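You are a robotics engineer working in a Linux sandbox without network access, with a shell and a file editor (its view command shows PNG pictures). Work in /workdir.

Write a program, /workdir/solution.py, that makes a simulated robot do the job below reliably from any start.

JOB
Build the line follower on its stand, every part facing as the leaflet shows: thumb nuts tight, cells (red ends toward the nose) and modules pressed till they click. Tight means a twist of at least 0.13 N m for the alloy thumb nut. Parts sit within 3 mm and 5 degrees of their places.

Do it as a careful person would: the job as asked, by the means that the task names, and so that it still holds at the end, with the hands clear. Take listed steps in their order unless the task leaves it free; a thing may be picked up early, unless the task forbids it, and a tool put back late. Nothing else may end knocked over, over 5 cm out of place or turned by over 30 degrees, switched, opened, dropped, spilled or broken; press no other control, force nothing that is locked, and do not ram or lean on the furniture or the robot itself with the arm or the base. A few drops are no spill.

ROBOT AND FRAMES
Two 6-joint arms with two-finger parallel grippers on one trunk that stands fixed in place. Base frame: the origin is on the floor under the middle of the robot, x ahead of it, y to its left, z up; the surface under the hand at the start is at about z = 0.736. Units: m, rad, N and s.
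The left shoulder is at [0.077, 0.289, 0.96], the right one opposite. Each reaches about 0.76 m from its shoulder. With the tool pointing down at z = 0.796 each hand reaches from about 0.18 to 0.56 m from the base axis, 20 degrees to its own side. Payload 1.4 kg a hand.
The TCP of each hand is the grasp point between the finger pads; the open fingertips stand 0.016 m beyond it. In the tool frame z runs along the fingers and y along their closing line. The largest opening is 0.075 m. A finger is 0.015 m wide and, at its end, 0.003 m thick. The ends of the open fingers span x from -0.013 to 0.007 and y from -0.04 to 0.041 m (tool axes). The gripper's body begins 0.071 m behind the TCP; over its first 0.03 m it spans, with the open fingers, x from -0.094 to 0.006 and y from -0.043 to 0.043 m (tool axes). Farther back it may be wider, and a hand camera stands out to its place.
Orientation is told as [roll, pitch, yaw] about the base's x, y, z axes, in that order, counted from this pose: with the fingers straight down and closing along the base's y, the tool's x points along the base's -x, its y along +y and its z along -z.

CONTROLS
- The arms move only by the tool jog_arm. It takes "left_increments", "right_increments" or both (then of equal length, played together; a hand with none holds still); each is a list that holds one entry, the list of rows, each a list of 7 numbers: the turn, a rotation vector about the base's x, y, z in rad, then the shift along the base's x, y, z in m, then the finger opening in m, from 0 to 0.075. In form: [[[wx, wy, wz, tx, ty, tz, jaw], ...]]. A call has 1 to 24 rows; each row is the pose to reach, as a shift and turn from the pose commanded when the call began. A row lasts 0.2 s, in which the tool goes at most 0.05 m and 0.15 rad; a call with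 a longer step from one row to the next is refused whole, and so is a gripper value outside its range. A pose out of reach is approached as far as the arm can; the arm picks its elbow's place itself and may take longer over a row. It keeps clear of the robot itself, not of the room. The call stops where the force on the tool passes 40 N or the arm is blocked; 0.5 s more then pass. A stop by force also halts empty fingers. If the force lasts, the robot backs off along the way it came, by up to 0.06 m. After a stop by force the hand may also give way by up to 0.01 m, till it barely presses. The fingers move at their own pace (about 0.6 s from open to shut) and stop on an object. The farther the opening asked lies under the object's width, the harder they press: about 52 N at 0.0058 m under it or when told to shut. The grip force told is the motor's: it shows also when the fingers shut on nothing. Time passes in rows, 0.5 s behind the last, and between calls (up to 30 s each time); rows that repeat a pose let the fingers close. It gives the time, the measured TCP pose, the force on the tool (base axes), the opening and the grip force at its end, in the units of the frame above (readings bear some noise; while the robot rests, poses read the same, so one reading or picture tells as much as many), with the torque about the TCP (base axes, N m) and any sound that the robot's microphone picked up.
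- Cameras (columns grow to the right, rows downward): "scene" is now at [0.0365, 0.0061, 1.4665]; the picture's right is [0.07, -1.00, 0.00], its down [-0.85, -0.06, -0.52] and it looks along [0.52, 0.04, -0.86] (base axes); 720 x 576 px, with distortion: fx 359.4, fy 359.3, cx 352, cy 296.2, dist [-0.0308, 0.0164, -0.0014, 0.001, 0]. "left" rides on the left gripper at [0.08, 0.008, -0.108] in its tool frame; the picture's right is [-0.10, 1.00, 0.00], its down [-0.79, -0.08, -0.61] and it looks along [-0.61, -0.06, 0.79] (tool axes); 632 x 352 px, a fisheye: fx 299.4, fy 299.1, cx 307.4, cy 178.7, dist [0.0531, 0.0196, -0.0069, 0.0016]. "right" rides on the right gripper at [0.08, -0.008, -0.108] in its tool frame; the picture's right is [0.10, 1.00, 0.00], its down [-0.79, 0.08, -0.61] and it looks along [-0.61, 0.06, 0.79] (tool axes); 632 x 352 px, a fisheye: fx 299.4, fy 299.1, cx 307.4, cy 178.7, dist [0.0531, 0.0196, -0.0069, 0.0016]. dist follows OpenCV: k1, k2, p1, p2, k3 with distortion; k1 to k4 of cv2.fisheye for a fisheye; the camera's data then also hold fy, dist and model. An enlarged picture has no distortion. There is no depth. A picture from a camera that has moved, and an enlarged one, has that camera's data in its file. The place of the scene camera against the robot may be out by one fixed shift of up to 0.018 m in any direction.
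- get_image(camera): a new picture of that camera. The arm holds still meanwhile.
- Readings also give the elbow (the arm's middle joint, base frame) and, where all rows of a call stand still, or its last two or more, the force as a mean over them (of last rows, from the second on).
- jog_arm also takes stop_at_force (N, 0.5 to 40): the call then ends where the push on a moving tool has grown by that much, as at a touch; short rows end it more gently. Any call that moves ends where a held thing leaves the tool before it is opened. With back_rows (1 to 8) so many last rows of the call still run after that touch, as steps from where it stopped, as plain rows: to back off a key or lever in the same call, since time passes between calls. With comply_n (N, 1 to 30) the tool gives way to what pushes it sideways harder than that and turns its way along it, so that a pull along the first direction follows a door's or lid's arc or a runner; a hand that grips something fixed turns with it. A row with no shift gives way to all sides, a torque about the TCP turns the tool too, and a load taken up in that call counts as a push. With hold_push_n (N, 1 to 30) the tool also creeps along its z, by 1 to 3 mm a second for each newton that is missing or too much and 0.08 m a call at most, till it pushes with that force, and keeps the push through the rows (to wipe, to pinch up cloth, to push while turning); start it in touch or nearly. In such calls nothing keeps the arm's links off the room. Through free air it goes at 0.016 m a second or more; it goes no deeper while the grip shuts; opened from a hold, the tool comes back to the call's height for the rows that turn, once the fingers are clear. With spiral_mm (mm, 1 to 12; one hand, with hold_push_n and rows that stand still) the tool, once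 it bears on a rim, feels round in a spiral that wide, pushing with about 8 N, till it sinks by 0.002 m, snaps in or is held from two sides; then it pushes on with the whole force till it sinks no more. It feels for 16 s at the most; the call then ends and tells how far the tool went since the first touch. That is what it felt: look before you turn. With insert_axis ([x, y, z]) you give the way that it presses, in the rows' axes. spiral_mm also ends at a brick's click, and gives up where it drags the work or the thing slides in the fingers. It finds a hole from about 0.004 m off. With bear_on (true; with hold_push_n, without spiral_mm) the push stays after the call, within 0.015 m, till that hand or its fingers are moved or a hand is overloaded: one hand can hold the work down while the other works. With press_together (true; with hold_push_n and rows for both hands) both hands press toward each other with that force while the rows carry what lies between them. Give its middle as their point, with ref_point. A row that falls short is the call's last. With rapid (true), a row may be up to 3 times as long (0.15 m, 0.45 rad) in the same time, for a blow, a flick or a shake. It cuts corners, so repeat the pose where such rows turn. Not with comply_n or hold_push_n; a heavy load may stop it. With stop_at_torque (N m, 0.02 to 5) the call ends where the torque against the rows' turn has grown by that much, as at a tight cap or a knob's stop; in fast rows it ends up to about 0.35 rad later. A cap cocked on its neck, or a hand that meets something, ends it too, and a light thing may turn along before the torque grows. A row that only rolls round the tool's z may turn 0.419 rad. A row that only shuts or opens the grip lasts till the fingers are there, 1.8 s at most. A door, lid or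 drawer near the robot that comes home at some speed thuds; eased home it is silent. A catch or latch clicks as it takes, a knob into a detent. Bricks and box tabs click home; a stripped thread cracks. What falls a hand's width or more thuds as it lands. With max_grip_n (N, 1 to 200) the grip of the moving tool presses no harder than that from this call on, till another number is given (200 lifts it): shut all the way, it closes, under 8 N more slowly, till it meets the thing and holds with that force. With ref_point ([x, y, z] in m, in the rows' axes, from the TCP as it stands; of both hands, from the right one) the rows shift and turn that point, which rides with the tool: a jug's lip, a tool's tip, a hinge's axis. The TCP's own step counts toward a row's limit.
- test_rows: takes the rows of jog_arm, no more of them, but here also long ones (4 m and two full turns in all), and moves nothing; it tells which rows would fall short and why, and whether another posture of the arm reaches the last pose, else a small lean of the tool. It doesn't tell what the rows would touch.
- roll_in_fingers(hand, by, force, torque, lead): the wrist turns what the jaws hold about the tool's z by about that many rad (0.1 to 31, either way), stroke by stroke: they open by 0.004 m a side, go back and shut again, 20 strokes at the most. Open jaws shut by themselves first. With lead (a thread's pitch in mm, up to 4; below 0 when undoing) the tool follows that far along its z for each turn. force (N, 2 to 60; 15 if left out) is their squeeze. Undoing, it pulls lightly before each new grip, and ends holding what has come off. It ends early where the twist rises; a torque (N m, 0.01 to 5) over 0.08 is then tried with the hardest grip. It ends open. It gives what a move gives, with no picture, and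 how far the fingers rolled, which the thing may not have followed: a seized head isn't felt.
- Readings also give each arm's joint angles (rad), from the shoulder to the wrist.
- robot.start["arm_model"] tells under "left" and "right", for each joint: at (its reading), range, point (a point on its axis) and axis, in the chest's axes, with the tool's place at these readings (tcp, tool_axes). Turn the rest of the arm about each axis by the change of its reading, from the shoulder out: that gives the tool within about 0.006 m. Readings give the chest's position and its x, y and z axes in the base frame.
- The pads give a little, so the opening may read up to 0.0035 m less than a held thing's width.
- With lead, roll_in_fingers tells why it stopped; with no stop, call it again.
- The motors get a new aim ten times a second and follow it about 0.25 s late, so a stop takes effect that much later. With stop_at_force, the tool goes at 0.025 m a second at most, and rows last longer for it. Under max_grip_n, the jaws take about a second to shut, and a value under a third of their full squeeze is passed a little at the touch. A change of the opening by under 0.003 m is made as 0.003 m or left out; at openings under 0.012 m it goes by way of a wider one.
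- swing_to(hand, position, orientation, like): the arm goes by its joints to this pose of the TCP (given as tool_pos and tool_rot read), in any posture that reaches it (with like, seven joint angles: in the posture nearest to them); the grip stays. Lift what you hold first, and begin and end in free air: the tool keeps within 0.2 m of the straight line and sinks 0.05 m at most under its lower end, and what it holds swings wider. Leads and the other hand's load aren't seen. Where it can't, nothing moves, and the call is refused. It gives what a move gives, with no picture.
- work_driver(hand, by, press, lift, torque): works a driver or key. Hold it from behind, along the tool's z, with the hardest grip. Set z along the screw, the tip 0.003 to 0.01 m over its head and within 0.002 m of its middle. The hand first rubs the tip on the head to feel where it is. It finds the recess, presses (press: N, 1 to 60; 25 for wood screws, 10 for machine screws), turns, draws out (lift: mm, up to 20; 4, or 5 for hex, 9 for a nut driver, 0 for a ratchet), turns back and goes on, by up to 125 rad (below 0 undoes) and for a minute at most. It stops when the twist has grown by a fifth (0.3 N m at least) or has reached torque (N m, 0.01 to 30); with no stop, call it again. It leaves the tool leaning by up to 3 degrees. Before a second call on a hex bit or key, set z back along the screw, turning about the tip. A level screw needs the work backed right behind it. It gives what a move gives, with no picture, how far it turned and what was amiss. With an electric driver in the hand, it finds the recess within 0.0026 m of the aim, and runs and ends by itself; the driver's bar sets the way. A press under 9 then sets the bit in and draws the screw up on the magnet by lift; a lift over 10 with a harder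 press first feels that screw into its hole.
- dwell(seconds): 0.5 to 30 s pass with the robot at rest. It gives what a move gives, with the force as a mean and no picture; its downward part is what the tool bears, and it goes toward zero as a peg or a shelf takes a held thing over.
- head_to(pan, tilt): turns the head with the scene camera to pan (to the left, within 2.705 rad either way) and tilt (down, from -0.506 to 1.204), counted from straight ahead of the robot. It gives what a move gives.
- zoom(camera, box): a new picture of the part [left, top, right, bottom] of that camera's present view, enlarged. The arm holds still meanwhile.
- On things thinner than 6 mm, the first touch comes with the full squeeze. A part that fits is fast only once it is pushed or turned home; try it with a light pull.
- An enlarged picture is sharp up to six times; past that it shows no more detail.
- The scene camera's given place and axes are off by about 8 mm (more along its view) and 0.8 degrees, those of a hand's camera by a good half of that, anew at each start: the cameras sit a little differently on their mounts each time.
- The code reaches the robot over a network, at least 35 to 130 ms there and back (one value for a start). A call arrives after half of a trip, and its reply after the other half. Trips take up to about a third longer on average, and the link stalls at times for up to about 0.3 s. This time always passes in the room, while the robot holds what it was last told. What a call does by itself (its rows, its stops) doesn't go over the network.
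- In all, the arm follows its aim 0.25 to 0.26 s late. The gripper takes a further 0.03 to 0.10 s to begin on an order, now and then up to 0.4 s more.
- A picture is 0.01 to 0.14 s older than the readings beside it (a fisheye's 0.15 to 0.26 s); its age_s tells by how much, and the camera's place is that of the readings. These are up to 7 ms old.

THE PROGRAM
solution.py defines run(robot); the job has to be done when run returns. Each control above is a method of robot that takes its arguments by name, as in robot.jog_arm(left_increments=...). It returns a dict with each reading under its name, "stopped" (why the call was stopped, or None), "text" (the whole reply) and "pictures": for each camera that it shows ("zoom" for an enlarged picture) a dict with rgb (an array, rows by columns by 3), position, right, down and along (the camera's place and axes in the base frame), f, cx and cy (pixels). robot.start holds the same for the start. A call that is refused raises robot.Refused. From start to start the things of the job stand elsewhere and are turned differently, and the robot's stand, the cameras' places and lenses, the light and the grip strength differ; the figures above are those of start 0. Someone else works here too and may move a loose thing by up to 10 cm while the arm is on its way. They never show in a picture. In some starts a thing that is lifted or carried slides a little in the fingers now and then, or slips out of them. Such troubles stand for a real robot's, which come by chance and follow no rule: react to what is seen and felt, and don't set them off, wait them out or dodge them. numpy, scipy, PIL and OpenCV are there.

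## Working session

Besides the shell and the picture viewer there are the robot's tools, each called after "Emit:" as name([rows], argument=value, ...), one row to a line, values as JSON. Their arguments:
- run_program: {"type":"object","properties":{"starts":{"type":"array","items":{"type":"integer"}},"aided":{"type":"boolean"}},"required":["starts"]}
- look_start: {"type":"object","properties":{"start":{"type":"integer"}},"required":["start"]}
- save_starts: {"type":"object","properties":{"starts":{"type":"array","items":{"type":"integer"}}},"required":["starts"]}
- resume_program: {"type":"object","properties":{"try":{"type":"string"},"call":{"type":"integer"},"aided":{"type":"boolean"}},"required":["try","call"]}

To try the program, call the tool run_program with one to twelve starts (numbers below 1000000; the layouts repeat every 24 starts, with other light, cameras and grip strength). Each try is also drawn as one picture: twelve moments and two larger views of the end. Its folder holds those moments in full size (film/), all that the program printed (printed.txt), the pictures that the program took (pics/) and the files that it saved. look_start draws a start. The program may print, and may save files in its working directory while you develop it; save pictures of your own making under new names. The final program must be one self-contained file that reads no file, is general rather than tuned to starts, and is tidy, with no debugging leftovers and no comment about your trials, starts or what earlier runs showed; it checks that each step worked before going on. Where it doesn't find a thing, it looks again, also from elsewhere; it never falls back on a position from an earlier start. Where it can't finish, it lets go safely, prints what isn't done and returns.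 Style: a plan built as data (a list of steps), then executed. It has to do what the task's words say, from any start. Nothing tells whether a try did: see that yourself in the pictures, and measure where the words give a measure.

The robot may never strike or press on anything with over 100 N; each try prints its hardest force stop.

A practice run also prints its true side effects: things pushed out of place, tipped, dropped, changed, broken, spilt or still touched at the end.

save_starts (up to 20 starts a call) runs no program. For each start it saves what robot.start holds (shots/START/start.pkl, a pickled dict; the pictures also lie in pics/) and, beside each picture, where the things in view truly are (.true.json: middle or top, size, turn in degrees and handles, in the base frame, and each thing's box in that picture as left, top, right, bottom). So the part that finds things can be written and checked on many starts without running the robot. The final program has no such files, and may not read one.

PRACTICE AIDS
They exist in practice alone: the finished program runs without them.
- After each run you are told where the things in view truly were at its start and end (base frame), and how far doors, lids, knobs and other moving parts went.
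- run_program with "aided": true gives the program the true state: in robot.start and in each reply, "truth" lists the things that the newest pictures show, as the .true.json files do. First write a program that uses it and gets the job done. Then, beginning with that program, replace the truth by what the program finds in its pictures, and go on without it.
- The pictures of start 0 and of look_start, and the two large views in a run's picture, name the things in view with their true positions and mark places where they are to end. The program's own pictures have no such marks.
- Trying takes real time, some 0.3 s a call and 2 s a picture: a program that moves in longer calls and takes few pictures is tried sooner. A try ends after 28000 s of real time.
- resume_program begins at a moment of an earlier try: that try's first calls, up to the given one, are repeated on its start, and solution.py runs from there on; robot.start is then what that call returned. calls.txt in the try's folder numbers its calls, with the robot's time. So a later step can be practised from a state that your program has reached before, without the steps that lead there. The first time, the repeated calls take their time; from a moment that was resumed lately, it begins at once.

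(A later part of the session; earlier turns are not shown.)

View /workdir/pics/m1.png

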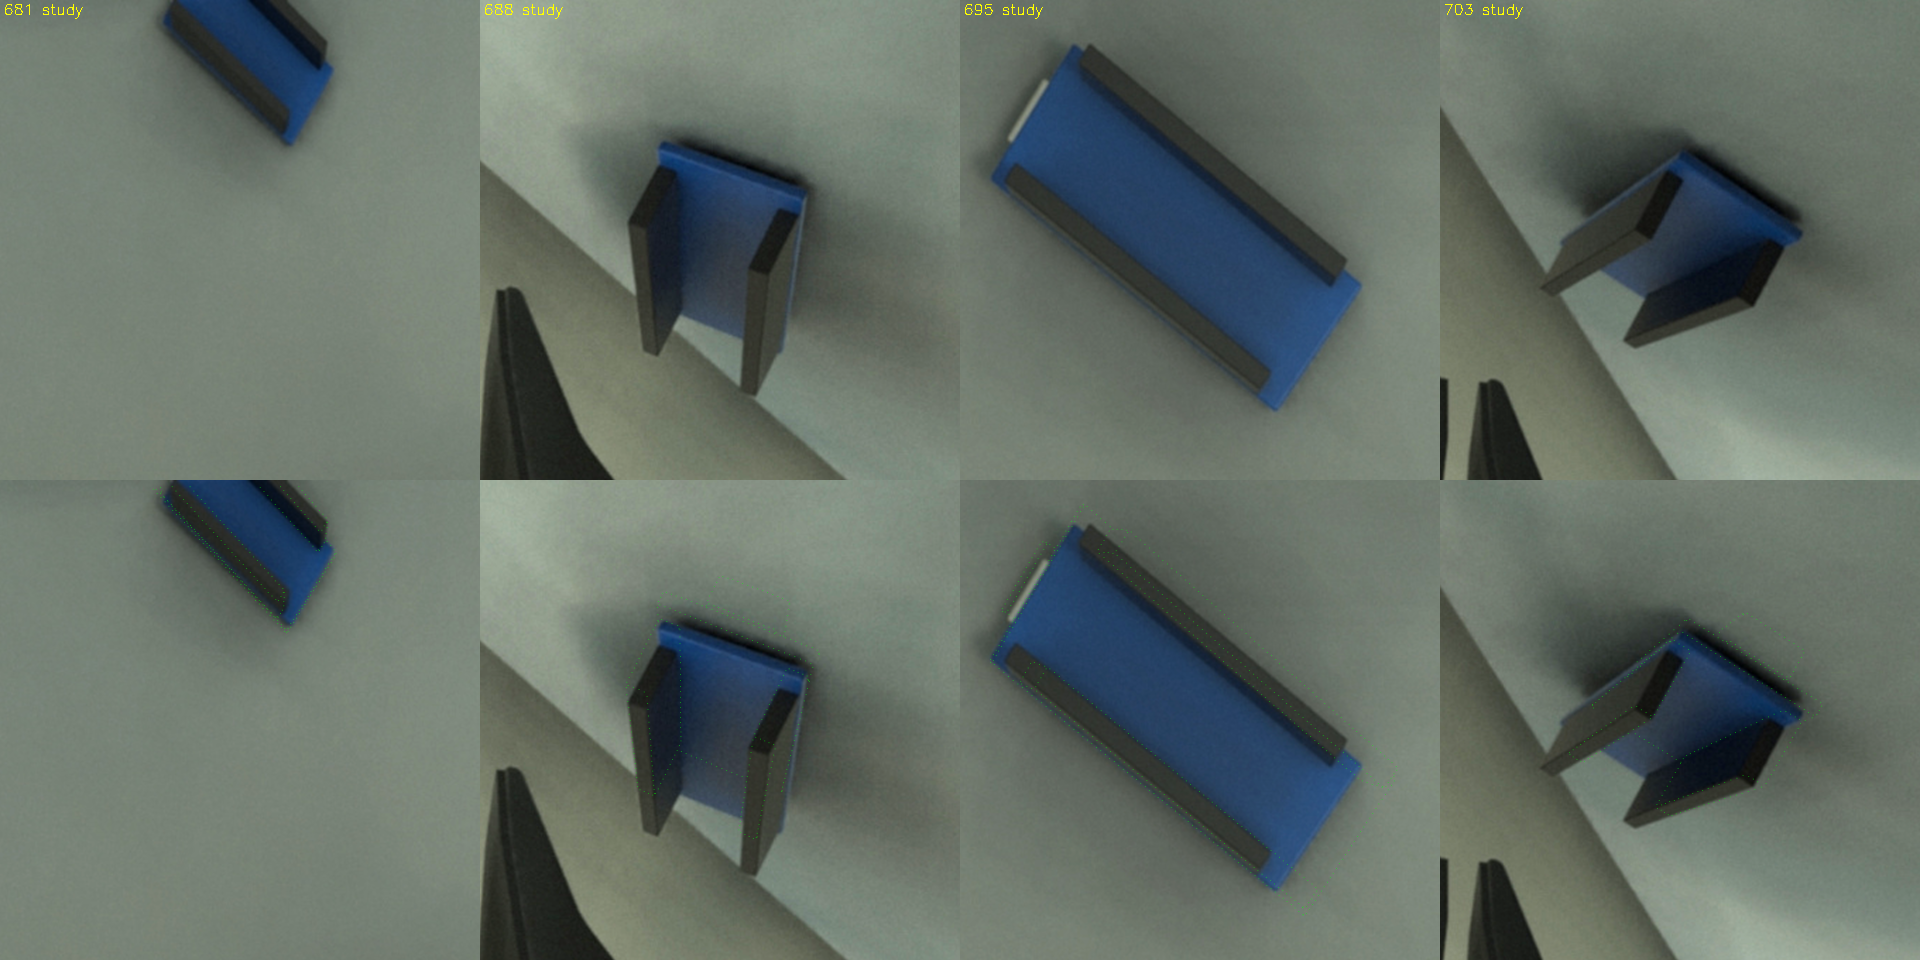

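```bash
cd /workdir/dev; cat src/g_room.py; cat src/j_grips.py
```

```text
# ----------------------------------------------------------------------------
# Keeping clear: a map of heights, and the bulk of a hand and its arm
# ----------------------------------------------------------------------------

WALLS = Solid([block(0, 440, 1400, 120, -12, 1200, "white", edges=False),
               *[block(660 * side, 0, 100, 1200, -12, 1200, "white", edges=False) for side in SIDES]])
PLINTH = Solid([block(-100, 0, 500, 920, 0, 895, "black", edges=False)])


class Terrain:
    """The heights of bodies on a grid of one millimetre."""

    CORNER, CELLS = np.array([-0.7, -0.6]), np.array([1400, 1050])

    def __init__(self, bodies, ground=None):
        heights = np.full(self.CELLS, TABLE, np.float32) if ground is None else ground.widened(0).copy()
        for solid, pose in bodies:
            cells = (apply(pose, solid.corners)[:, :2] - self.CORNER) / MM
            normals = solid.planes[:, :3] @ pose[:3, :3].T + [0, 0, 1e-9]
            offsets = solid.planes[:, 3] + normals @ pose[:3, 3] + 0.3 * MM * np.hypot(*normals.T[:2])
            for k in range(len(solid.pieces)):
                own = cells[solid.corner_at[k]:solid.corner_at[k + 1]]
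                low, high = (np.clip(end, 0, self.CELLS).astype(int) for end in (own.min(0), own.max(0) + 2))
                x, y = np.ogrid[low[0]:high[0], low[1]:high[1]]
                x, y, top, bottom = x * MM + self.CORNER[0], y * MM + self.CORNER[1], np.inf, -np.inf
                for face in range(solid.plane_at[k], solid.plane_at[k + 1]):
                    level = (offsets[face] - normals[face, 0] * x - normals[face, 1] * y) / normals[face, 2]
                    if normals[face, 2] > 0:
                        top = np.minimum(top, level)
                    else:
                        bottom = np.maximum(bottom, level)
                patch = heights[low[0]:high[0], low[1]:high[1]]
                patch[:] = np.maximum(patch, np.where(top >= bottom, top, TABLE))
        self.maps = {0: heights}

    def widened(self, spread):
        """The map with every body grown sideways by so many millimetres."""
        if spread not in self.maps:
            shape = cv2.MORPH_ELLIPSE if 1 < spread < 8 else cv2.MORPH_RECT
            self.maps[spread] = cv2.dilate(self.maps[0], cv2.getStructuringElement(shape, (2 * spread + 1,) * 2))
        return self.maps[spread]

    def height(self, points, spread=0):
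        x, y = (np.clip((points[..., k] - self.CORNER[k]) / MM + 0.5, 0, self.CELLS[k] - 1).astype(int) for k in (0, 1))
        return self.widened(spread)[x, y]

    def clearance(self, points, spread=0):
        """How far the lowest of some points (..., n, 3) stays above the map."""
        return np.min(points[..., 2] - self.height(points, spread), axis=-1)


def finger_points(levels, across):
    """Points on the inner and the outer face of both fingers when they are shut."""
    sections = np.array(FINGER[::-1])
    points = []
    for z in levels:
        x0, x1, y0, y1 = (np.interp(z, sections[:, 0], sections[:, k]) for k in range(1, 5))
        points += [(x, side * max(y, 0.01), z) for x in np.linspace(x0, x1, across) for y in (y0, y1) for side in SIDES]
    return np.array(points) * MM


def skin(solid, spacing):
    """Points spread over the corners and the long edges of a solid's pieces."""
    points = []
    for piece in solid.pieces:
        first, second = np.split(piece.corners, 2)
        for start, end in ((first, second), (first, np.roll(first, 1, 0)), (second, np.roll(second, 1, 0))):
            count = int(np.linalg.norm(end - start, axis=1).max() / spacing) + 2
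            points.append(np.linspace(start, end, count).reshape(-1, 3))
    points = np.vstack(points)
    spread = points[np.unique(np.round(points / (0.7 * spacing)), axis=0, return_index=True)[1]]
    return np.vstack([solid.corners[ConvexHull(solid.corners).vertices], spread])


FINGERTIPS = finger_points((16, 14.7, 10.5, 6, 1, -5), 4)
FINGER_HEELS = MM * np.array([(-93, y * side, -51) for y in (4, 14, 24) for side in SIDES])
FINGER_ROOTS = np.vstack([finger_points((-12, -20, -28, -38, -48, -56, -63), 5), FINGER_HEELS])
CAMERA_PROFILE = ((6, -100), (40, -100), (68, -103), (88, -94), (106, -118), (88, -140))


def hand_points(count):
    """Points on the gripper's body and, along its profile, on the camera's bracket."""
    body = [(x, y, z) for x in np.linspace(-90, 6, 3 * count + 1) for y in np.linspace(-46, 46, 3 * count + 1)
            for z in np.linspace(-69, -100, count + 1) if x in (-90, 6) or abs(y) == 46 or z == -69]
    bracket = [(x, y, z) for a, b in zip(CAMERA_PROFILE, CAMERA_PROFILE[1:])
               for x, z in np.linspace(a, b, count + 1)[1:]
               for y in np.linspace(-24, 24, count + 2)]
    return MM * np.array(body + bracket)


HAND_OUTLINE, HAND_BODY = hand_points(1), hand_points(3)
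SIGHT_LINE = np.linspace([5, 0, 0], [70, 0, -95], 24) * MM
ARM_RADIUS = 40


def opened(points, opening):
    """Points of the fingers at one opening, or at each of several."""
    return points + np.multiply.outer(np.asarray(opening) / 2, np.sign(points) * [0, 1, 0])


def arm_spine(calibration, q):
    """The middles of balls that fill an arm from its elbow to its hand's motor."""
    frames = calibration.foot @ link_frames(q + calibration.values[6:12])
    joints = frames[..., :3, 3]
    forearm = [apply(frames[..., 2, :, :], np.array([x, 0, 0.06])) for x in np.linspace(0, 0.245, 6)]
    hand = [apply(frames[..., 5, :, :], np.array([x, 0, 0])) for x in (0, 0.035)]
    return np.stack([joints[..., 2, :], *forearm, (joints[..., 3, :] + joints[..., 4, :]) / 2, *hand], axis=-2)


def plinth_clearance(arm, q):
    """How far a hand stays from the zone round the plinth that the robot refuses to enter."""
    x, y, z = np.moveaxis(apply(arm.stand @ forward(q), HAND_OUTLINE), -1, 0)
    return np.maximum.reduce([x - 0.171, np.abs(y) - 0.47, z - 0.86]).min(-1)


def strain(q, leeway=0.0):
    """How near joint angles come to their ends and the elbow to being straight: 0 is easy, 1 too much."""
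    room = np.minimum(q - JOINT_LOW, JOINT_HIGH - q) - 0.06 + leeway * np.array([0.8, 0.8, 2, 0.8, 0.8, 0.8])
    return np.clip(1 - room / np.array([0.1, 0.1, 0.35, 0.15, 0.3, 0.12]), 0, 1).max(-1)
# ----------------------------------------------------------------------------
# Ways to grip the parts, and journeys from where they lie to where they belong
# ----------------------------------------------------------------------------


@dataclass(frozen=True)
class Pinch:
    """Two opposite faces of a part (mm): where they lie along an axis, and, in the other two axes,
    the rectangle that the pads can bear on and the places for the fingertips, each with a cost.
    For a pinch across two edges, these axes are slanted by so many degrees about x and y."""
    axis: int
    faces: tuple
    patch: tuple
    anchors: tuple
    slant: tuple = (0, 0)


def board_pinches(width, length):
    def anchors(half):
        return (0, 9.3, 0), (-0.4 * half, 9.3, 0.4), (0.4 * half, 9.3, 0.4)
    return [Pinch(0, (-width / 2, width / 2), (-length / 2, length / 2, 8.5, 10.1), anchors(min(length, 28) / 2)),
            Pinch(1, (-length / 2, length / 2), (-width / 2, width / 2, 8.5, 10.1), anchors(width / 2))]


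PINCHES = {
    "line sensor": board_pinches(16, 24),
    "buzzer": [*board_pinches(16, 16),
               *[Pinch(axis, (-1.9 * side, 15.1 * side), (-4, 4, 11.5, 11.5), ((0, 11.5, 8),), np.multiply(slant, side))
                 for axis, slant in enumerate([(0, -34), (34, 0)]) for side in SIDES]],
    "driver": [*board_pinches(20, 28), Pinch(1, (5.6, 12.6), (-8, 8, 10.1, 18), ((0, 17, 8),))],
    "controller": [board_pinches(18, 45)[0], Pinch(1, (-23.5, 22.5), (-4, 4, 8.5, 11), ((0, 9.7, 1),)),
                   *[Pinch(1, (-19, 19), (x - 1.25, x + 1.25, 0, 8.5), ((x, 2.5, 1), (x, 4, 1))) for x in (-7.6, 7.6)]],
    "range sensor": [Pinch(1, (-22.5, 22.5), (3.1, 4.7, 10.1, 30.9), ((3.9, 16, 0), (3.9, 20.5, 0), (3.9, 25, 0.3))),
                     Pinch(0, (-8.2, 4.7), (7, 19, 15, 26), ((11, 20.5, 1.5),)),
                     Pinch(0, (-8.2, 4.7), (-19, -7, 15, 26), ((-11, 20.5, 1.5),)),
                     Pinch(2, (0, 30.9), (3.5, 5.5, -12, 12), ((4.4, 0, 2),))],
    "thumb nut": [Pinch(0, (-8.9, 8.9), (0, 0, 3, 12), ((0, 7.5, 0), (0, 5, 0.1), (0, 10, 0.1)))],
    "cell": [Pinch(1, (-9, 9), (-30, 30, 0, 0), ((0, 0, 0), *[(x, 0, abs(x) / 2) for x in (-26, -16, 16, 26)]))],
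    "drive unit": [Pinch(0, (-12.3, 12.3), (-50, -2, 0, 0), ((-36, 0, 0),)),
                   Pinch(0, (-30, 30), (-64.5, -58.5, 0, 0), ((-61.5, 0, 0),)),
                   Pinch(1, (-65.5, -57.5), (-10, 10, 15, 28), ((0, 22, 0),))],
    "clamp bar": [Pinch(0, (-9, 9), (-42, 42, 0, 6), ((0, 3, 0), *[(y, 3, abs(y) / 60) for y in (-28, -20, 20, 28)]))],
    "deck": [Pinch(1, (-29, 29), (-74, 74, 0, 3), ((0, 1.5, 0), (-20, 1.5, 0.6), (20, 1.5, 0.6)))],
}
ROOMS = ((8 * MM, 0.0), (5 * MM, 0.3), (2.5 * MM, 1.2))
TIPPINGS = ((0, 0.0), (12 * DEG, 1.5), (21 * DEG, 9.0), (35 * DEG, 50.0))
SKEWS = np.arange(-40, 41, 8) * DEG
STOP_COST = 4.0


@dataclass
class Grips:
    """Poses of the tool in a part's frame, each with the widest opening that the part itself leaves room for."""
    poses: np.ndarray
    widths: np.ndarray
    costs: np.ndarray
    widest: np.ndarray


def pierces(solid, points):
    """Whether any of some points is inside a solid."""
    near = points[np.all((points > solid.low) & (points < solid.high), axis=1)]
    behind = near @ solid.planes[:, :3].T < solid.planes[:, 3]
    return len(near) and np.logical_and.reduceat(behind, solid.plane_at[:-1], axis=1).any()


def socket_grips():
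    """The fingertips stand on the deck and close on its two rear sockets; so the hand may lean, and reaches farther."""
    poses = [frame(rot_x(lean * DEG) @ rot_z(np.pi / 2) @ TOOL_DOWN) for lean in range(0, 46, 5)]
    soles = [min(apply(pose, FINGERTIPS), key=lambda point: point[2]) * [0, 1, 1] for pose in poses]
    return [(shift(*(np.array([13.5, 0, 2.5]) * MM - sole)) @ pose, 48.7 * MM, 3.5, 59 * MM)
            for pose, sole in zip(poses, soles)]


@cache
def grips_of(kind, spacing=10):
    found = []
    for pinch in PINCHES[kind]:
        axes = rot(np.radians([*pinch.slant, 0])).T
        closing, flat = axes[pinch.axis], np.delete(axes, pinch.axis, 0)
        middle, width = closing * np.mean(pinch.faces) * MM, np.ptp(pinch.faces) * MM
        u0, u1, v0, v1 = pinch.patch
        patch = np.mgrid[u0:u1 + 0.1:0.5, v0:v1 + 0.1:0.5].reshape(2, -1).T * MM @ flat + middle
        for angle, side, (u, v, cost) in itertools.product(np.arange(0, 360, spacing) * DEG, SIDES, pinch.anchors):
            along = -np.array([np.sin(angle), np.cos(angle)]) @ flat
            R = np.c_[np.cross(side * closing, along), side * closing, along]
            least = np.inf
            for past in (0, 2, 4.5, 8):
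                pose = frame(R, np.array([u, v]) * MM @ flat + middle - R @ [-MM, 0, (15.5 - past) * MM])
                x, _, z = apply(inverse(pose), patch).T / MM
                on_pad = (z < 14.3) & (z > -8) & (x < 5.5) & (x > -5.3 + 0.82 * (z - 14.7))
                length = np.sqrt(12 * (x[on_pad].var() + z[on_pad].var())) if on_pad.any() else 0
                deep = 15.5 - z[on_pad].min() if on_pad.any() else 0
                total = cost + 7 / max(length, 0.1) + 3 / max(deep, 0.1)
                if length > 4 and deep > 3 and total < least - 0.05:
                    least = total
                    found.append((pose, width, total))
    strays = [FINGERTIPS + np.array([x, 0, z]) * 2 * MM
              for x, z in ((0, 0), (-1, 0), (-0.7, 0.7), (0, 1), (0.7, 0.7), (1, 0))]
    fingers, body = np.vstack([*strays, FINGER_ROOTS]), HAND_BODY[::2] + 0.004 * UP
    found = [(pose, width, cost, OPEN) for pose, width, cost in found
             if not pierces(SOLIDS[kind], apply(pose, np.vstack([opened(fingers, width + 0.002), body])))]
    found += socket_grips() if kind == "deck" else []
    return Grips(*map(np.array, zip(*found)))


def tools_at(kind, pose, grips, tipping=0.0):
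    """The tool's pose for each likeness of a part's pose (rows) and each grip (columns).

    A tool that would lean far can lean less by tipping the part onto an edge, from where it settles by itself.
    """
    tools = (pose @ SYMMETRIES[kind])[:, None] @ grips.poses
    if not tipping:
        return tools
    tipped = tools @ frame(rot_y(-np.sign(tools[..., 2, 0]) * tipping))
    outline = apply(inverse(grips.poses), SOLIDS[kind].corners)
    tipped[..., :2, 3] += np.einsum("lgab,gb->lga", (tools - tipped)[..., :2, :3], outline.mean(1))
    lowest = [np.einsum("lgb,gnb->lgn", T[..., 2, :3], outline).min(2) for T in (tools, tipped)]
    tipped[..., 2, 3] += lowest[0] - lowest[1]
    return np.where(tools[..., 2:3, 2:3] > -np.cos(38 * DEG), tipped, np.eye(4))


def holds(hand, tools, grips, terrain, leeway=0.0, care=1, rise=0.03):
    """What it costs to hold a part with each of these tool poses (infinite where it cannot be done),
    and how far the fingers may open there. Care puts more weight on an easy posture and a free view."""
    costs, openings = np.full(tools.shape[:2], np.inf), np.zeros(tools.shape[:2])
    at = np.array(np.nonzero((tools[..., 2, 2] < -0.45) & (np.abs(tools[..., 2, 1]) < 0.62)))
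    at = at[:, terrain.clearance(apply(tools[tuple(at)], HAND_OUTLINE), 7) > 0.004 - 3 * leeway]
    q = hand.calibration.rough_joints(tools[tuple(at)] + np.multiply.outer([0, rise], shift(z=1) - np.eye(4))[:, None])
    effort = strain(q, 50 * leeway).max(0)
    at, q, effort = at[:, effort < 1], q[0, effort < 1], effort[effort < 1]
    if not len(q):
        return costs, openings
    tool, width = tools[tuple(at)], grips.widths[at[1]]
    body = np.minimum(terrain.clearance(apply(tool, HAND_BODY), 7) - 0.004, plinth_clearance(hand, q)) + 3 * leeway
    body = np.minimum(body, terrain.clearance(arm_spine(hand.calibration, q), ARM_RADIUS + 5) - ARM_RADIUS * MM
                      + 10 * leeway)
    flatness = np.linalg.norm(tool[:, :2, :3] @ unit(SIGHT_LINE[-1] - SIGHT_LINE[0]), axis=1)
    cost = (8 * (care - 1) * np.maximum(flatness - 0.6, 0) ** 2 + 3 * tool[:, 2, 1] ** 2
            + care * (3 * effort ** 2 + (np.arccos(np.minimum(-tool[:, 2, 2], 1)) / 0.8) ** 2)
            + np.where(body > 0, np.clip(1 - body / 0.01, 0, 1), np.inf)
            + 2 * care * (terrain.clearance(apply(tool, SIGHT_LINE)) < 0))
    for mishap in hand.mishaps:
        cost += 2.5 * np.exp(-np.sum((difference(tool, mishap) / np.repeat([0.25, 0.04], 3)) ** 2, axis=1))
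    tips = terrain.clearance(apply(tool, opened(FINGERTIPS, width + 0.001)))
    for room, price in ROOMS[::-1]:
        opening = np.minimum(width + 2 * room, grips.widest[at[1]])
        tips = np.minimum(tips, terrain.clearance(apply(tool, opened(FINGERTIPS, opening)), 0 if leeway else 1))
        roots = terrain.clearance(apply(tool, opened(FINGER_ROOTS, opening)), 2 if leeway else 3)
        total = cost + price + np.where(np.minimum(tips, roots - MM) > 0.4 * MM - leeway,
                                        np.clip(1 - tips / 0.002, 0, 2), np.inf)
        better = total < costs[tuple(at)]
        costs[tuple(at[:, better])], openings[tuple(at[:, better])] = total[better], opening[better]
    return costs, openings


def free_places(kind, terrain):
    """A few places before the chassis where a part can be put down, with level ground and room round them."""
    radius = int(np.max(np.linalg.norm(SOLIDS[kind].corners - SOLIDS[kind].middle, axis=1)) / MM) + 8
    cells = np.mgrid[-0.3:0.31:0.01, -0.31:-0.04:0.01, 0:0.005:0.01].reshape(3, -1).T
    level = np.where(over_board(cells), 0, TABLE)
    to_edge = np.abs(cells[:, 1] - BOARD_LOW[1]) / MM
    cost = np.where((to_edge > radius) & (terrain.height(cells, radius) < level + MM), 0.0, np.inf)
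    for reach, price in ((25, 1.0), (50, 0.5)):
        cost += price * np.clip((terrain.height(cells, radius + reach) - level) / 0.02, 0, 1.5)
    places = []
    for x in (0.02, 0.17, -0.15):
        best = np.argmin(cost + np.linalg.norm(cells - [x, -0.19, 0], axis=1) / 0.08)
        if np.isfinite(cost[best]):
            places.append(cells[best])
            cost[np.linalg.norm(cells - cells[best], axis=1) < 0.06] = np.inf
    return places


@dataclass
class Start:
    """How a part is taken up; the shutting fingers turn it on the spot by the skew."""
    cost: float
    hand: Hand
    grip: np.ndarray
    width: float
    opening: float
    widest: float
    skew: float


class Journey:
    """The cheapest way to bring a part to its goal, with as many stops on the bench for a new grip as it takes."""

    def __init__(self, shop, part, goal):
        self.hands, self.part, self.terrain = shop.hands, part, shop.terrain(part)
        self.grips, self.stops, self.remaining = grips_of(part.kind), [goal], np.zeros(1)
        self.charted, self.widest = False, OPEN
        self.onward = {hand: self.costs(hand, goal) + self.grips.costs for hand in self.hands}

    def costs(self, hand, pose, tipping=0.0):
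        tools = tools_at(self.part.kind, pose, self.grips, tipping)
        return holds(hand, tools, self.grips, self.terrain, 0, self.care(pose))[0].min(0)

    def care(self, pose):
        """An upright hand on a bent arm is steadiest, which counts at the goal, most of all for pressing."""
        if pose is not self.stops[0]:
            return 1
        return 7 if self.part.kind in SOCKETS else 1.5 if self.part.kind == "drive unit" else 4

    def chart(self):
        """Work out what the rest of the journey costs from each way of lying at each free place."""
        kind, self.charted = self.part.kind, True
        for place in free_places(kind, self.terrain):
            for R, firm in stances(kind):
                self.stops += [lying(kind, turn, place, self.terrain) for turn in headings(kind, R, 30 * DEG) if firm]
        leaving, arriving = {}, {}
        for hand in self.hands:
            costs = np.array([[self.costs(hand, stop, tipping) + price for stop in self.stops]
                              for tipping, price in TIPPINGS[:-1]])
            leaving[hand], arriving[hand] = costs[0], np.vstack([costs[0, :1], costs.min(0)[1:]])
        self.remaining = np.r_[0, np.full(len(self.stops) - 1, np.inf)]
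        for _ in range(5):
            cheapest = np.min([(leaving[hand] + self.onward[hand]).min(1) for hand in self.hands], axis=0)
            self.remaining[1:] = STOP_COST + cheapest[1:]
            self.onward = {hand: (arriving[hand] + self.remaining[:, None]).min(0) + self.grips.costs
                           for hand in self.hands}
        self.remaining = np.minimum(self.remaining, 10 * STOP_COST)

    def cheapest(self, grips, onward, skew=0.0):
        """The best start with some grips, given what each hand's way onward costs with each of them."""
        kind, starts = self.part.kind, []
        tools = tools_at(kind, turn_about(rot_z(skew), self.part.middle) @ self.part.pose, grips)
        for hand in self.hands:
            costs, openings = holds(hand, tools, grips, self.terrain)
            roomy = (openings - 0.002) * np.cos(skew) > grips.widths + 0.014 * abs(np.sin(skew))
            turning = 0.1 * (3 - np.sum(tools[..., :3, :3] * hand.pose[:3, :3], axis=(2, 3)))
            costs += onward[hand] + turning + np.where(roomy, abs(skew) / 0.15, np.inf)
            at = likeness, k = np.unravel_index(np.argmin(costs), costs.shape)
            starts.append(Start(costs[at], hand, SYMMETRIES[kind][likeness] @ grips.poses[k], grips.widths[k],
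                                openings[at], grips.widest[k], skew))
        return min(starts, key=lambda start: start.cost)

    def best_start(self):
        return self.cheapest(self.grips, self.onward)

    def any_start(self, spacing=10, skews=(0,)):
        """The easiest way to take the part up, wherever it may lead."""
        grips = grips_of(self.part.kind, spacing)
        return min((self.cheapest(grips, dict.fromkeys(self.hands, grips.costs), skew) for skew in skews),
                   key=lambda start: start.cost)

    def start(self):
        if self.best_start().cost > STOP_COST + 3 and not self.charted:
            self.chart()
        start = self.best_start()
        if not np.isfinite(start.cost):
            start = self.any_start(2.5, SKEWS)
        self.widest = start.widest
        say('start', self.part.kind, start.cost, start.hand.hand, 'width', start.width / MM, start.opening / MM, 'skew', start.skew / DEG, 'along', (self.part.pose @ start.grip)[:3, 2], 'tip', apply(start.grip, np.array([0, 0, .016])) / MM, len(self.stops))  #D
        return start

    def next_stop(self, hand, aside=False):
        """Where the part goes as it is held (at worst, back): the pose, whether it is the goal, how far to open."""
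        if aside and not self.charted:
            self.chart()
        grip = Grips(*(np.array([value]) for value in (inverse(hand.hold), hand.width, 0, self.widest)))
        best = (np.inf,)
        for (tipping, price), k in itertools.product(TIPPINGS, np.argsort(self.remaining)):
            if self.remaining[k] + price < best[0] and (k or not (aside or tipping)):
                tools = tools_at(self.part.kind, self.stops[k], grip, tipping)
                tips = self.terrain.clearance(apply(tools, opened(FINGERTIPS, hand.width)))
                drop = np.clip(-tips, 0, 0.008 * bool(k))
                tools[..., 2, 3] += drop
                costs, openings = holds(hand, tools, grip, self.terrain, 1.5 * MM, self.care(self.stops[k]))
                costs += (drop / 0.003) ** 2
                cost, at = costs.min() + price + self.remaining[k], (np.argmin(costs), 0)
                best = (cost, tools[at] @ hand.hold, k == 0, openings[at]) if cost < best[0] else best
        if len(best) == 1 and not self.charted:
            self.chart()
            return self.next_stop(hand)
        if len(best) == 1:
            return self.part.pose, False, min(hand.width + 0.008, self.widest)
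        say('stop', best[0], best[2], apply(best[1], self.part.solid.middle) / MM, 'tilt', np.degrees(np.arccos(np.clip(best[1][2, 2], -1, 1))), 'along', (best[1] @ inverse(hand.hold))[:3, 2], best[3] / MM)  #D
        return best[1:]
```

```bash
cd /workdir/dev; ./L 066_start12 220 | awk '/=== STEP 6/,/=== STEP 7/' | grep -v nudge | head -90
```

```text
[264 490s] === STEP 6 upper deck
[264 490s] start deck 12.31 right width 48.7 59.0 skew 0.0 along [0. 0.5 -0.87] tip [13.5 6.02 4.47] 73
[265 497s] travel left 13 to [-229.2 -235.29 339.72] miss [-0.47 0.04 0.34 -0.53 -0.87 0.48] None
[267 502s] travel right 15 to [282.95 64.5 63.05] miss [0.8 0.21 -0.07 -1.75 1.48 2.72] None
[268 502s] look 0.78 458 [0.28 -0.35 0.03 -3.49 7.42 -7.36]
[269 502s] study [271.2 65. 16.49] [('deck', 0, 9519, 5536, 0.76), ('deck', 0, 9519, 5536, 0.76)]
[269 502s] found off by [-0.22 -0.33 -0.88 -0.2 -2.05 1.03]
[270 505s] at grip [0.39 0.21 0.26 -2.77 1.87 0.44]
[274 509s] settled [0.42 0.17 0.17 -1.89 1.91 0.58] [-2.78 5.9 0.2]
[275 510s] gripped 47.2 of 48.7 57.4
[277 512s] look 0.67 90 [0.2 0.23 0.36 0.55 1.79 -0.59]
[277 512s] slide search 0.59 282.74 0.65 329.33 [-0.88 -0.12 -0.48 -0.91 0.21 1.48]
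[277 512s] held 0.59 [1.13 0.1 0.77 -0.97 -0.37 0.55]
[277 512s] stop 8.19 False [-90. -220. -7.49] tilt 0.0 along [-0.45 0.24 -0.86] 59.0
[278 517s] travel right 16 to [-80.33 -209.47 21.6] miss [-0.47 -0.31 -0.19 1.92 -0.46 -5.53] None
[279 517s] look 0.78 223 [0.33 0.62 -0.1 0.38 -6.04 3.98]
[279 517s] held 0.71 [-0.21 0.07 -0.24 0.07 0.16 -0.22]
[280 519s] put down [0.52 0.7 -0.2 -2.49 3.32 2.66] [7.31 -5.14 1.55]
[282 522s] start deck 3.83 left width 48.7 59.0 skew 0.0 along [-0.08 0.04 -1.] tip [13.5 2.99 2.76] 73
[283 526s] travel right 20 to [481.47 -327.95 369.02] miss [-0.48 0.07 -1.82 1.34 -3.95 -0.31] None
[285 530s] travel left 12 to [-87.03 -206.54 35.67] miss [-0.6 -0.04 0.24 0.04 -2.3 -1.05] None
[286 530s] look 0.82 289 [-0.08 -0. -0.01 0.86 1.05 -0.48]
[287 530s] study [-92.44 -216.72 -7.49] [('deck', 179, 6974, 5345, 0.63), ('deck', 0, -5992, 7437, 0.03), ('deck', 179, 6974, 5345, 0.63), ('deck', 179, 6974, 5345, 0.63)]
[287 530s] found off by [-155.77 90.15 -0.02 -76.92 -59.63 -34.6]
[287 530s] start deck inf left width 58.0 0.0 skew -40.0 along [-0. -0. 1.] tip [1. 0. -1.] 73
[288 536s] travel left 10 to [-147.24 -224.56 60.56] miss [-0.51 -0.08 -0.57 -0.69 -2.22 -0.8] None
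[289 536s] look 0.82 151 [0.04 -0.01 -0.06 0.71 0.6 -0.09]
[290 536s] study [-155.85 -252.99 -13.66] [('deck', 0, 10666, 7895, 0.82), ('deck', 179, 10458, 8688, 0.63), ('deck', 0, 10666, 7895, 0.82), ('deck', 179, 10434, 7978, 0.94)]
[290 536s] TROUBLE there is no way to grip the deck
[290 536s] start deck 5.34 right width 48.7 59.0 skew 8.0 along [-0.5 0.29 -0.81] tip [13.5 5.82 4.99] 73
[291 548s] travel left 9 to [-229.62 -236.6 339.54] miss [-0.11 0.03 0.6 -1.48 -0.91 0.62] None
[293 554s] travel right 23 to [-153.12 -253.24 33.19] miss [0.15 -0.2 -0.3 2.23 3.21 -2.27] None
[294 554s] look 0.65 70 [0. 0. 0. 0. 0. 0.]
[295 554s] study [-163.58 -267.59 -8.15] [('deck', 0, 4649, 4734, 0.88), ('deck', 0, 4649, 4734, 0.88), ('deck', 179, 3779, 4821, 0.98), ('deck', 179, 3779, 4821, 0.98)]
[295 554s] found off by [-1.22 -0.32 0.03 -2.18 -0.51 0.99]
[296 562s] at grip [0.66 0.62 -0.18 -1.47 3.46 3.5]
[300 566s] settled [0.2 0.4 -0.11 -1.01 0.56 0.7] [-1.26 1.17 0.09]
[301 567s] gripped 47.4 of 48.7 57.9
[303 569s] look 0.78 78 [0.55 0.01 -0.32 0.2 3.14 1.01]
[303 569s] held 0.65 [1.29 -0.04 2.1 0.46 -0.17 0.61]
[303 569s] stop 8.34 False [-90. -220. -7.49] tilt 0.0 along [-0.51 0.27 -0.82] 59.0
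[304 572s] SOUND stopped in row 7 (right hand): the held thing left the tool; the commanded pose is now the measured one
[305 573s] TROUBLE the deck slipped out of the fingers
[306 578s] travel right 19 to [478.97 -326.97 361.69] miss [-0.38 0.55 -1.23 -0.86 -1.15 -3.61] None
[308 582s] travel left 10 to [-257.65 -228.19 134.69] miss [0.16 -0.01 0.49 0.2 0.64 -1.71] None
[309 582s] look 0.72 355 [0.1 -0.06 0.05 -0.35 0.73 -0.02]
[310 582s] study [-163.39 -260.05 134.18] [('deck', 1, -9029, 8971, 0.01), ('deck', 1, -9029, 8971, 0.01)]
[311 582s] study [-141.67 -265.87 -5.] [('deck', 40, 7106, 9109, 0.23), ('deck', 40, 7106, 9109, 0.23), ('deck', 2, 3646, 8490, 0.16), ('deck', 0, 4246, 8767, 0.08)]
[312 593s] travel left 5 to [-376.89 -272.03 139.27] miss [0.27 -0.44 -0.05 1.21 -0.37 1.21] None
[313 593s] look 0.73 495 [0.09 -0.18 0.08 -0.36 0.19 0.2]
[314 593s] study [-137.13 -263.79 -5.] [('deck', 0, 11184, 9608, 0.61), ('deck', 0, 11184, 9608, 0.61), ('deck', 179, 10720, 9665, 0.65), ('deck', 0, 11205, 9613, 0.6)]
[314 593s] start deck inf left width 58.0 0.0 skew -40.0 along [-0.01 0. -1.] tip [1. 0. -1.] 73
[315 607s] travel left 7 to [-185.98 -249.75 56.47] miss [0.04 0.29 0.16 0.47 -0.11 -1.52] None
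[316 607s] look 0.7 66 [0.01 -0.02 -0.02 0.23 0.75 -0.15]
[317 607s] study [-145.58 -274.11 -8.23] [('deck', 0, 18050, 8722, 0.89), ('deck', 0, 18050, 8722, 0.89), ('deck', 0, 18046, 8720, 0.89), ('deck', 151, 13942, 7556, 0.57)]
[317 607s] TROUBLE there is no way to grip the deck
[317 607s] start deck inf left width 58.0 0.0 skew -40.0 along [-0.01 -0. -1.] tip [1. 0. -1.] 73
[318 620s] travel left 12 to [-139.24 -229.05 60.81] miss [0.83 -0.3 -0.54 0.58 3.15 -0.83] None
[319 620s] look 0.75 108 [0.03 0.03 -0.02 -0.01 0.5 0.18]
[320 620s] study [-146.91 -274.96 -7.44] [('deck', 0, 10514, 8738, 0.75), ('deck', 0, 10514, 8738, 0.75), ('deck', 179, 10474, 8782, 0.91), ('deck', 179, 10474, 8782, 0.91)]
[320 620s] TROUBLE there is no way to grip the deck
[321 629s] travel left 10 to [-228.19 -235.35 337.83] miss [-0.02 0.1 0.62 -0.1 0.31 -1.27] None
[323 630s] travel right 1 to [480.76 -323.79 366.25] miss [0.32 -0.12 -0.17 0.93 2.02 0.94] None
```

```bash
cd /workdir/dev; cat src/e_arm.py
```

```text
# ----------------------------------------------------------------------------
# An arm: its kinematics, its calibration from pictures and its moves
# ----------------------------------------------------------------------------

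TOOL_DOWN = np.diag([-1.0, 1, -1])
LINKS = np.array([[0, 0, 0], [20, 0, 0], [0, 0, 264], [245, 0, 60], [74, 0, 0], [0, 0, 0]]) * MM
JOINT_AXES, JOINT_SIGNS = (2, 1, 1, 1, 2, 0), (1, 1, 1, 1, -1, 1)
WRIST_TO_TOOL = frame(rot_y(np.pi / 2), (0.1663, 0, -0.044))
JOINT_LOW = np.array([-1.6, -1.5, -1.05, -1.5, -1.5, -2.03])
JOINT_HIGH = np.array([1.6, 2.0, 1.4, 1.5, 1.5, 2.03])
READ_ZEROS = np.array([0, 0, 90, 0, 90, 0]) * DEG
LINK_MASSES = np.array([0.15, 1.14, 0.69, 0.46, 0.37, 0.9])
LINK_MIDDLES = np.array([[0, 0, 0], [0, 0, 130], [125, 0, 55], [50, 0, 0], [10, 0, 0], [70, 0, -20]]) * MM
MOTOR_STIFFNESS = np.array([80.0, 80, 80, 10, 10, 10])
FLEX = np.array([0.03, 0.056, 0.035, 0.05, 0.055, 0.04])
ROWS_LATE = np.repeat([0.3, 0.75], 3)
AIM_NOISE = np.repeat([0.0017, 0.5 * MM], 3)
GEAR_PLAY = np.array([2.7, 0, 0, 0, 0.7, 0.9]) * 1e-3
OPEN = 0.075


class Trouble(Exception):
    """A step did not go as planned."""


def link_frames(q):
    """The frames of the six links for joint angles (..., 6), from the arm's foot."""
    frames = [np.eye(4)]
    for k in range(6):
        frames.append(frames[-1] @ frame(rot_axis(JOINT_AXES[k], JOINT_SIGNS[k] * q[..., k]), LINKS[k]))
    return np.stack(frames[1:], axis=-3)


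def forward(q):
    return link_frames(q)[..., 5, :, :] @ WRIST_TO_TOOL


def backward(T):
    """Joint angles for tool poses (..., 4, 4); the elbow is held straight where a pose is too far."""
    wrist = T @ inverse(WRIST_TO_TOOL)
    x, y, z = np.moveaxis(wrist[..., :3, 3], -1, 0)
    swing = np.arctan2(y, x)
    hand = rot_z(-swing) @ wrist[..., :3, :3]
    lean = -np.arcsin(np.clip(hand[..., 1, 0], -1, 1))
    pitch = np.arctan2(-hand[..., 2, 0], hand[..., 0, 0])
    rest = rot_z(lean) @ rot_y(-pitch) @ hand
    out, up = np.hypot(x, y) - LINKS[1, 0] - LINKS[4, 0] * np.cos(pitch), z + LINKS[4, 0] * np.sin(pitch)
    upper, fore = LINKS[2, 2], norm(LINKS[3])
    bend = np.arccos(np.clip((out ** 2 + up ** 2 - upper ** 2 - fore ** 2) / (2 * upper * fore), -1, 1))
    shoulder = np.arctan2(out, up) - np.arctan2(fore * np.sin(bend), upper + fore * np.cos(bend))
    elbow = bend - np.arctan2(LINKS[3, 0], LINKS[3, 2])
    return np.stack([swing, shoulder, elbow, pitch - shoulder - elbow, lean,
                     np.arctan2(rest[..., 2, 1], rest[..., 1, 1])], axis=-1)


def joint_lines(q):
    frames = link_frames(q)
    axes = np.stack([JOINT_SIGNS[k] * frames[..., k, :3, JOINT_AXES[k]] for k in range(6)], axis=-2)
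    return frames, axes, frames[..., :3, 3]


def jacobian(q, point):
    """The twist about a point of the hand (rows) for a turn of each joint (columns)."""
    _, axes, origins = joint_lines(q)
    return np.swapaxes(np.concatenate([axes, np.cross(axes, point[..., None, :] - origins)], axis=-1), -1, -2)


def gravity_torques(q):
    frames, axes, origins = joint_lines(q)
    middles = (frames[..., :3, :3] @ LINK_MIDDLES[:, :, None])[..., 0] + origins
    carried = np.cumsum(LINK_MASSES[::-1])[::-1, None]
    moments = np.flip(np.cumsum(np.flip(middles * LINK_MASSES[:, None], -2), axis=-2), -2) - carried * origins
    return np.sum(np.cross(moments, [0, 0, -9.81]) * axes, axis=-1)


def aim_scatter(q):
    """How far the aim of each motor strays from what is asked."""
    return np.minimum(np.linalg.norm(np.linalg.pinv(jacobian(q, forward(q)[:3, 3])) * AIM_NOISE, axis=1), 0.012)


def read_pose(reply, hand):
    turn = Rotation.from_euler("xyz", reply[hand + "_tool_rot"]).as_matrix()
    return frame(turn @ TOOL_DOWN, reply[hand + "_tool_pos"])


def camera_pose(picture):
    left, _, right = np.linalg.svd(np.c_[picture["right"], picture["down"], picture["along"]])
    return frame(left @ right, picture["position"])


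class Calibration:
    """Where a hand truly is, in the board's frame, at given motor readings.

    The unknowns are the pose of the arm's foot, offsets of the joints, their give under
    gravity and the seat of the tool. What the newest picture adds is trusted near where it was taken.
    """

    SPREAD = np.r_[0.01, 0.01, 0.03, 0.02, 0.02, 0.02, 0.02, 0.05, 0.07, 0.1, 0.04, 0.05,
                   1e-4, 0.002, 0.004, 0.015, 0.015, 0.01, 0.01, 0.01, 0.01, 0.0015, 0.0015, 0.0015]
    UNEXPLAINED = np.r_[0.002, 0.002, 0.002, 0.0008, 0.0008, 0.0006]

    def __init__(self, foot):
        self.first_foot = foot
        self.sightings = []
        self.covariance = np.diag(self.SPREAD ** 2)
        self.latest = (np.zeros(6), np.zeros(6))
        self.adopt(np.zeros(24))

    def adopt(self, values):
        self.values = values
        self.foot = moved(self.first_foot, values[:6])
        self.seat = moved(np.eye(4), values[18:])

    def slack(self, q):
        return self.values[6:12] + self.values[12:18] * gravity_torques(q)

    def modelled(self, q):
        return self.foot @ forward(q + self.slack(q)) @ self.seat

    def local(self, q):
        where, residual = self.latest
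        return residual * np.exp(-np.sum((q - where) ** 2) / 0.4 ** 2)

    def pose(self, q):
        return moved(self.modelled(q), self.local(q))

    def rough_joints(self, T):
        true = backward(inverse(self.foot) @ T @ inverse(self.seat))
        return true - self.slack(true - self.values[6:12])

    def joints(self, T):
        q = self.rough_joints(T)
        for _ in range(2):
            true = backward(inverse(self.foot) @ moved(T, -self.local(q)) @ inverse(self.seat))
            q = true - self.slack(q)
        return q

    def jacobian(self, q, point):
        J = jacobian(q + self.slack(q), apply(inverse(self.foot), point))
        return np.kron(np.eye(2), self.foot[:3, :3]) @ J

    def slopes(self, q):
        """The twist of the tool for a change of each unknown."""
        T = self.modelled(q)
        J = self.jacobian(q, T[:3, 3])
        return np.c_[carry_twist(self.foot[:3, 3], T[:3, 3]), J, J * gravity_torques(q), np.kron(np.eye(2), T[:3, :3])]

    def doubt(self, q):
        """The covariance of the tool's pose."""
        slopes = self.slopes(q)
        return slopes @ self.covariance @ slopes.T + np.diag(self.UNEXPLAINED ** 2)

    def learn(self, q, pose, covariance):
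        self.sightings = [s for s in self.sightings if norm(s[0] - q) > 0.08][-39:]
        self.sightings.append((q, pose, np.linalg.inv(covariance + np.diag(self.UNEXPLAINED ** 2))))
        for _ in range(3 if len(self.sightings) < 4 else 1):
            normal, pull = np.diag(self.SPREAD ** -2), -self.values / self.SPREAD ** 2
            for where, seen, weight in self.sightings:
                slopes, miss = self.slopes(where), difference(seen, self.modelled(where))
                weight = weight / max(1.0, miss @ weight @ miss / 25) ** (len(self.sightings) > 5)
                normal += slopes.T @ weight @ slopes
                pull += slopes.T @ weight @ miss
            self.covariance = np.linalg.inv(normal)
            self.adopt(self.values + self.covariance @ pull)
        self.latest = (q, difference(pose, self.modelled(q)))


class Friction:
    """How far each motor's aim has to lead its joint: against its turning and, as a sag, either way.

    Both have a fixed part and a part that grows with the load.
    """

    SPREAD = np.array([0.0025, 0.025, 0.035, 0.002])

    def __init__(self):
        self.values = np.c_[np.array([5.5, 6, 5.5, 9, 10, 10]) * 1e-3, np.full(6, 0.145), np.full(6, 0.035),
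                            np.zeros(6)]
        self.covariance = np.tile(np.diag(self.SPREAD ** 2), (6, 1, 1))

    @staticmethod
    def terms(q, direction, load=0.0):
        torque = gravity_torques(q) / MOTOR_STIFFNESS
        return np.stack(np.broadcast_arrays(direction, direction * np.abs(load - torque), -torque, 1), axis=-1)

    def lead(self, q, direction, load=0.0):
        return np.sum(self.terms(q, direction, load) * self.values, axis=-1)

    def learn(self, q, direction, short):
        """Take in by how much the joints that had a direction fell short."""
        terms = self.terms(q, direction) * np.abs(direction)[:, None]
        self.covariance += 0.06 * (np.diag(self.SPREAD ** 2) - self.covariance)
        linked = np.einsum("jab,jb->ja", self.covariance, terms)
        gain = linked / (np.sum(linked * terms, axis=1) + aim_scatter(q) ** 2)[:, None]
        self.covariance -= gain[:, :, None] * linked[:, None]
        self.values = np.clip(self.values + gain * (direction * np.clip(direction * short, -0.014, 0.008))[:, None],
                              [0.001, 0.07, -0.05, -0.006], [0.018, 0.2, 0.12, 0.006])


class Arm:
    """Moves are planned in joint angles; each joint's aim leads it by its friction and its play."""

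    def __init__(self, robot, hand, board):
        self.robot, self.hand = robot, hand
        self.side = 1 if hand == "left" else -1
        self.stand = shift(0.06, 0.3 * self.side, 0.96)
        self.calibration = Calibration(inverse(board) @ self.stand)
        self.friction, self.weight = Friction(), 0.0
        self.jaw, self.clicks = OPEN, 0
        self.q = self.aim = self.motors = backward(inverse(self.stand) @ read_pose(robot.start, hand))
        self.take(robot.start)

    def take_pose(self, reading, angles=None):
        """Blend the readings of tool and joints; the links follow the motors once the gears' play is used up."""
        tool = inverse(self.stand) @ reading
        motors = backward(tool)
        J = jacobian(motors, tool[:3, 3]) * np.repeat([1, 7], 3)[:, None]
        signs = np.where(np.equal(JOINT_AXES, 1), 1, -self.side)
        told, trust = (self.motors, 0.05) if angles is None else ((np.delete(angles, 2) - READ_ZEROS) * signs, 1)
        self.motors = motors + np.linalg.solve(J.T @ J + trust * np.eye(6), trust * (told - motors))
        driven = self.motors - FLEX * (self.aim - self.motors)
        self.q = np.clip(self.q, driven - GEAR_PLAY, driven + GEAR_PLAY)

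    def take(self, reply):
        """Take in the readings of a reply."""
        if reply.get("stopped"):
            self.aim = backward(inverse(self.stand) @ read_pose(reply, self.hand))
        self.gap, self.angles = reply[self.hand + "_finger_gap"], list(reply[self.hand + "_joint angles"])
        self.take_pose(read_pose(reply, self.hand), self.angles)
        self.listen(reply)
        self.twist, self.rested = reply[self.hand + "_wrist_torque"][2], False
        self.force, self.reply = self.calibration.foot[:3, :3] @ reply[self.hand + "_ft_force"], {k: v for k, v in reply.items() if k != 'pictures'}  #D

    def listen(self, reply):
        sounds = " ".join(line for line in reply.get("text", "").splitlines() if "heard" in line)
        self.clicks += sounds.count("snap") + sounds.count("click")
        if sounds or reply.get('stopped'): say('SOUND', sounds, reply.get('stopped'))  #D

    @property
    def pose(self):
        return self.calibration.pose(self.q)

    def joints(self, T):
        return self.calibration.joints(T)

    def aim_for(self, q, direction, load=0.0):
        """The aims that bring the joints to these angles from a direction, or let them rest there."""
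        carrying = self.weight * jacobian(q, forward(q)[..., :3, 3])[..., 5, :] / MOTOR_STIFFNESS
        return q + direction * GEAR_PLAY + self.friction.lead(q, direction, load) + carrying + load

    def send(self, aims, jaws=None, **options):
        """Play joint aims, one a row, with more rows put in where a step is too long."""
        jaws = [self.jaw] * len(aims) if jaws is None else jaws
        limit = np.array([0.14, 0.046]) * (3 if options.get("rapid") else 1)
        rows, last = [], self.aim
        for aim, jaw in zip(aims, jaws):
            count = 1
            while True:
                steps = np.linspace(last, aim, count + 1)
                poses = forward(steps)
                if np.all(np.linalg.norm(difference(poses[1:], poses[:-1]).reshape(-1, 2, 3), axis=2) < limit):
                    break
                count += 1
            rows += [(step, jaw) for step in steps[1:]]
            last = aim
        for first in range(0, len(rows), 24):
            batch = rows[first:first + 24]
            start = forward(self.aim)
            increments = [[*difference(forward(aim), start).tolist(), float(jaw)] for aim, jaw in batch]
            reply = self.robot.jog_arm(**{self.hand + "_increments": [increments]}, **options)
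            if "out of reach" in reply["text"]:
                reply["stopped"] = reply["stopped"] or "out of reach"
            self.aim, self.jaw = batch[-1]
            self.take(reply)
            if reply["stopped"]:
                self.swing(self.aim)
                break
        return reply

    def swing(self, aim):
        """Set the aim outright, to one near by: after a stop of either hand, this makes the aim known again."""
        pose = self.stand @ forward(aim)
        turn = Rotation.from_matrix(pose[:3, :3] @ TOOL_DOWN).as_euler("xyz")
        try:
            reply = self.robot.swing_to(hand=self.hand, position=pose[:3, 3].tolist(), orientation=turn.tolist(),
                                        like=self.angles)
        except self.robot.Refused:
            say('SWING REFUSED', traceback.format_exc()[-300:])  #D
            row = [*difference(forward(aim), forward(self.aim)).tolist(), self.jaw]
            reply = self.robot.jog_arm(**{self.hand + "_increments": [[row, row]]}, rapid=True)
        self.aim = aim
        self.take(reply)

    def aims_along(self, start, path):
        """Aims for a path and for a last row at its end, led by as much as the joints lag; also the directions."""
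        steps = np.diff(np.vstack([start, path, path[-1]]), axis=0)
        directions = np.clip(steps[:-1] / 1e-3, -1, 1)
        aims = self.aim_for(np.array(path), directions)
        return [*(aims + ROWS_LATE * (steps[:-1] + steps[1:]) / 2), aims[-1]], directions

    def follow(self, path, **options):
        """Lead the joints through a path of joint angles, one a row, and learn their friction."""
        start = self.q
        aims, directions = self.aims_along(start, path)
        reply = self.send(aims, **options)
        if not reply["stopped"]:
            steady = (np.abs(directions[-2:].mean(0)) == 1) & (np.abs(path[-1] - start) > 0.005)
            slow = len(path) > 2 and np.abs(path[-1] - path[-3]).max() < 0.04
            self.friction.learn(self.q, directions[-1] * steady * slow, path[-1] - self.q)
        return reply

    def line(self, T, step=0.02):
        """Joint angles along the straight way to a pose."""
        start = self.pose
        twist = difference(T, start)
        count = int(max(norm(twist[3:]) / step, norm(twist[:3]) / 0.12)) + 1
        return [self.joints(between(start, T, (k + 1) / count)) for k in range(count)]

    def approach(self, T):
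        """Go straight to a pose, ever more slowly."""
        start = self.pose
        length = max(norm(T[:3, 3] - start[:3, 3]), 0.002)
        left = [gap / length for gap in (0.06, 0.045, 0.03, 0.018, 0.009, 0.004, 0.0015, 0) if gap < 0.85 * length]
        return self.follow([self.joints(between(T, start, share)) for share in left])

    def nudge(self, miss, point, gauge):
        """Make up a small twist about a point with the joints that do it most surely; tells whether they were free."""
        slopes = self.calibration.jacobian(self.q, point)
        J, miss, scatter = gauge @ slopes, gauge @ miss, aim_scatter(self.q)
        best = (np.inf, np.zeros(6))
        for chosen in list(itertools.product((0, 1), repeat=6))[1:]:
            used = J * chosen
            turn = np.linalg.solve(used.T @ used + np.eye(6) / 0.05 ** 2, used.T @ miss)
            cost = np.sum((used @ turn - miss) ** 2) + 0.5 * np.sum((used * scatter) ** 2)
            best = min(best, (cost, turn), key=lambda item: item[0])
        start, direction = self.q, np.sign(best[1])
        meant = start + np.clip(best[1], -0.05, 0.05) - 0.3 * direction * scatter
        stopped = self.send([self.aim_for(meant, direction)] * 3)["stopped"]
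        short = direction * np.maximum(direction * (meant - self.q), 0)
        free = not stopped and norm(slopes[3:] @ short) < max(3.5 * MM, 0.6 * norm(slopes[3:] @ (meant - start)))
        if free:
            self.friction.learn(self.q, direction, meant - self.q)
        say('    nudge', best[1] / MM, (self.q - start) / MM, '' if free else 'BLOCKED')  #D
        return free

    def settle(self, T, point, gauge, tries=4):
        """Nudge the tool to a pose; the gauge turns a twist about a point into multiples of what is allowed."""
        blocked = 0
        for _ in range(tries):
            miss = twist_of(T @ inverse(self.pose), point)
            if np.abs(gauge @ miss).max() < 1 or blocked > 1:
                break
            blocked += not self.nudge(miss, point, gauge)

    def loaded(self, q, point, wrench):
        """What is to be added to the aims so that the tool bears on a point with this torque and force."""
        return self.calibration.jacobian(q, point).T @ wrench / MOTOR_STIFFNESS

    def bear_down(self, point, forces):
        """Press down on a point with each of these forces for a row; the motors also have to wind up their gears."""
        loads = np.outer(forces, self.loaded(self.q, point, np.r_[0, 0, 0, -UP]))
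        return self.send(list(self.aim_for(self.q, np.clip(loads / 0.03, -1, 1), loads) + FLEX * loads))

    def grip(self, *openings):
        """Move the fingers to each of some openings in turn, and let the joints rest."""
        jaws = [openings[0], *openings]
        return self.send([self.aim_for(self.q, np.zeros(6))] * len(jaws), jaws)
```

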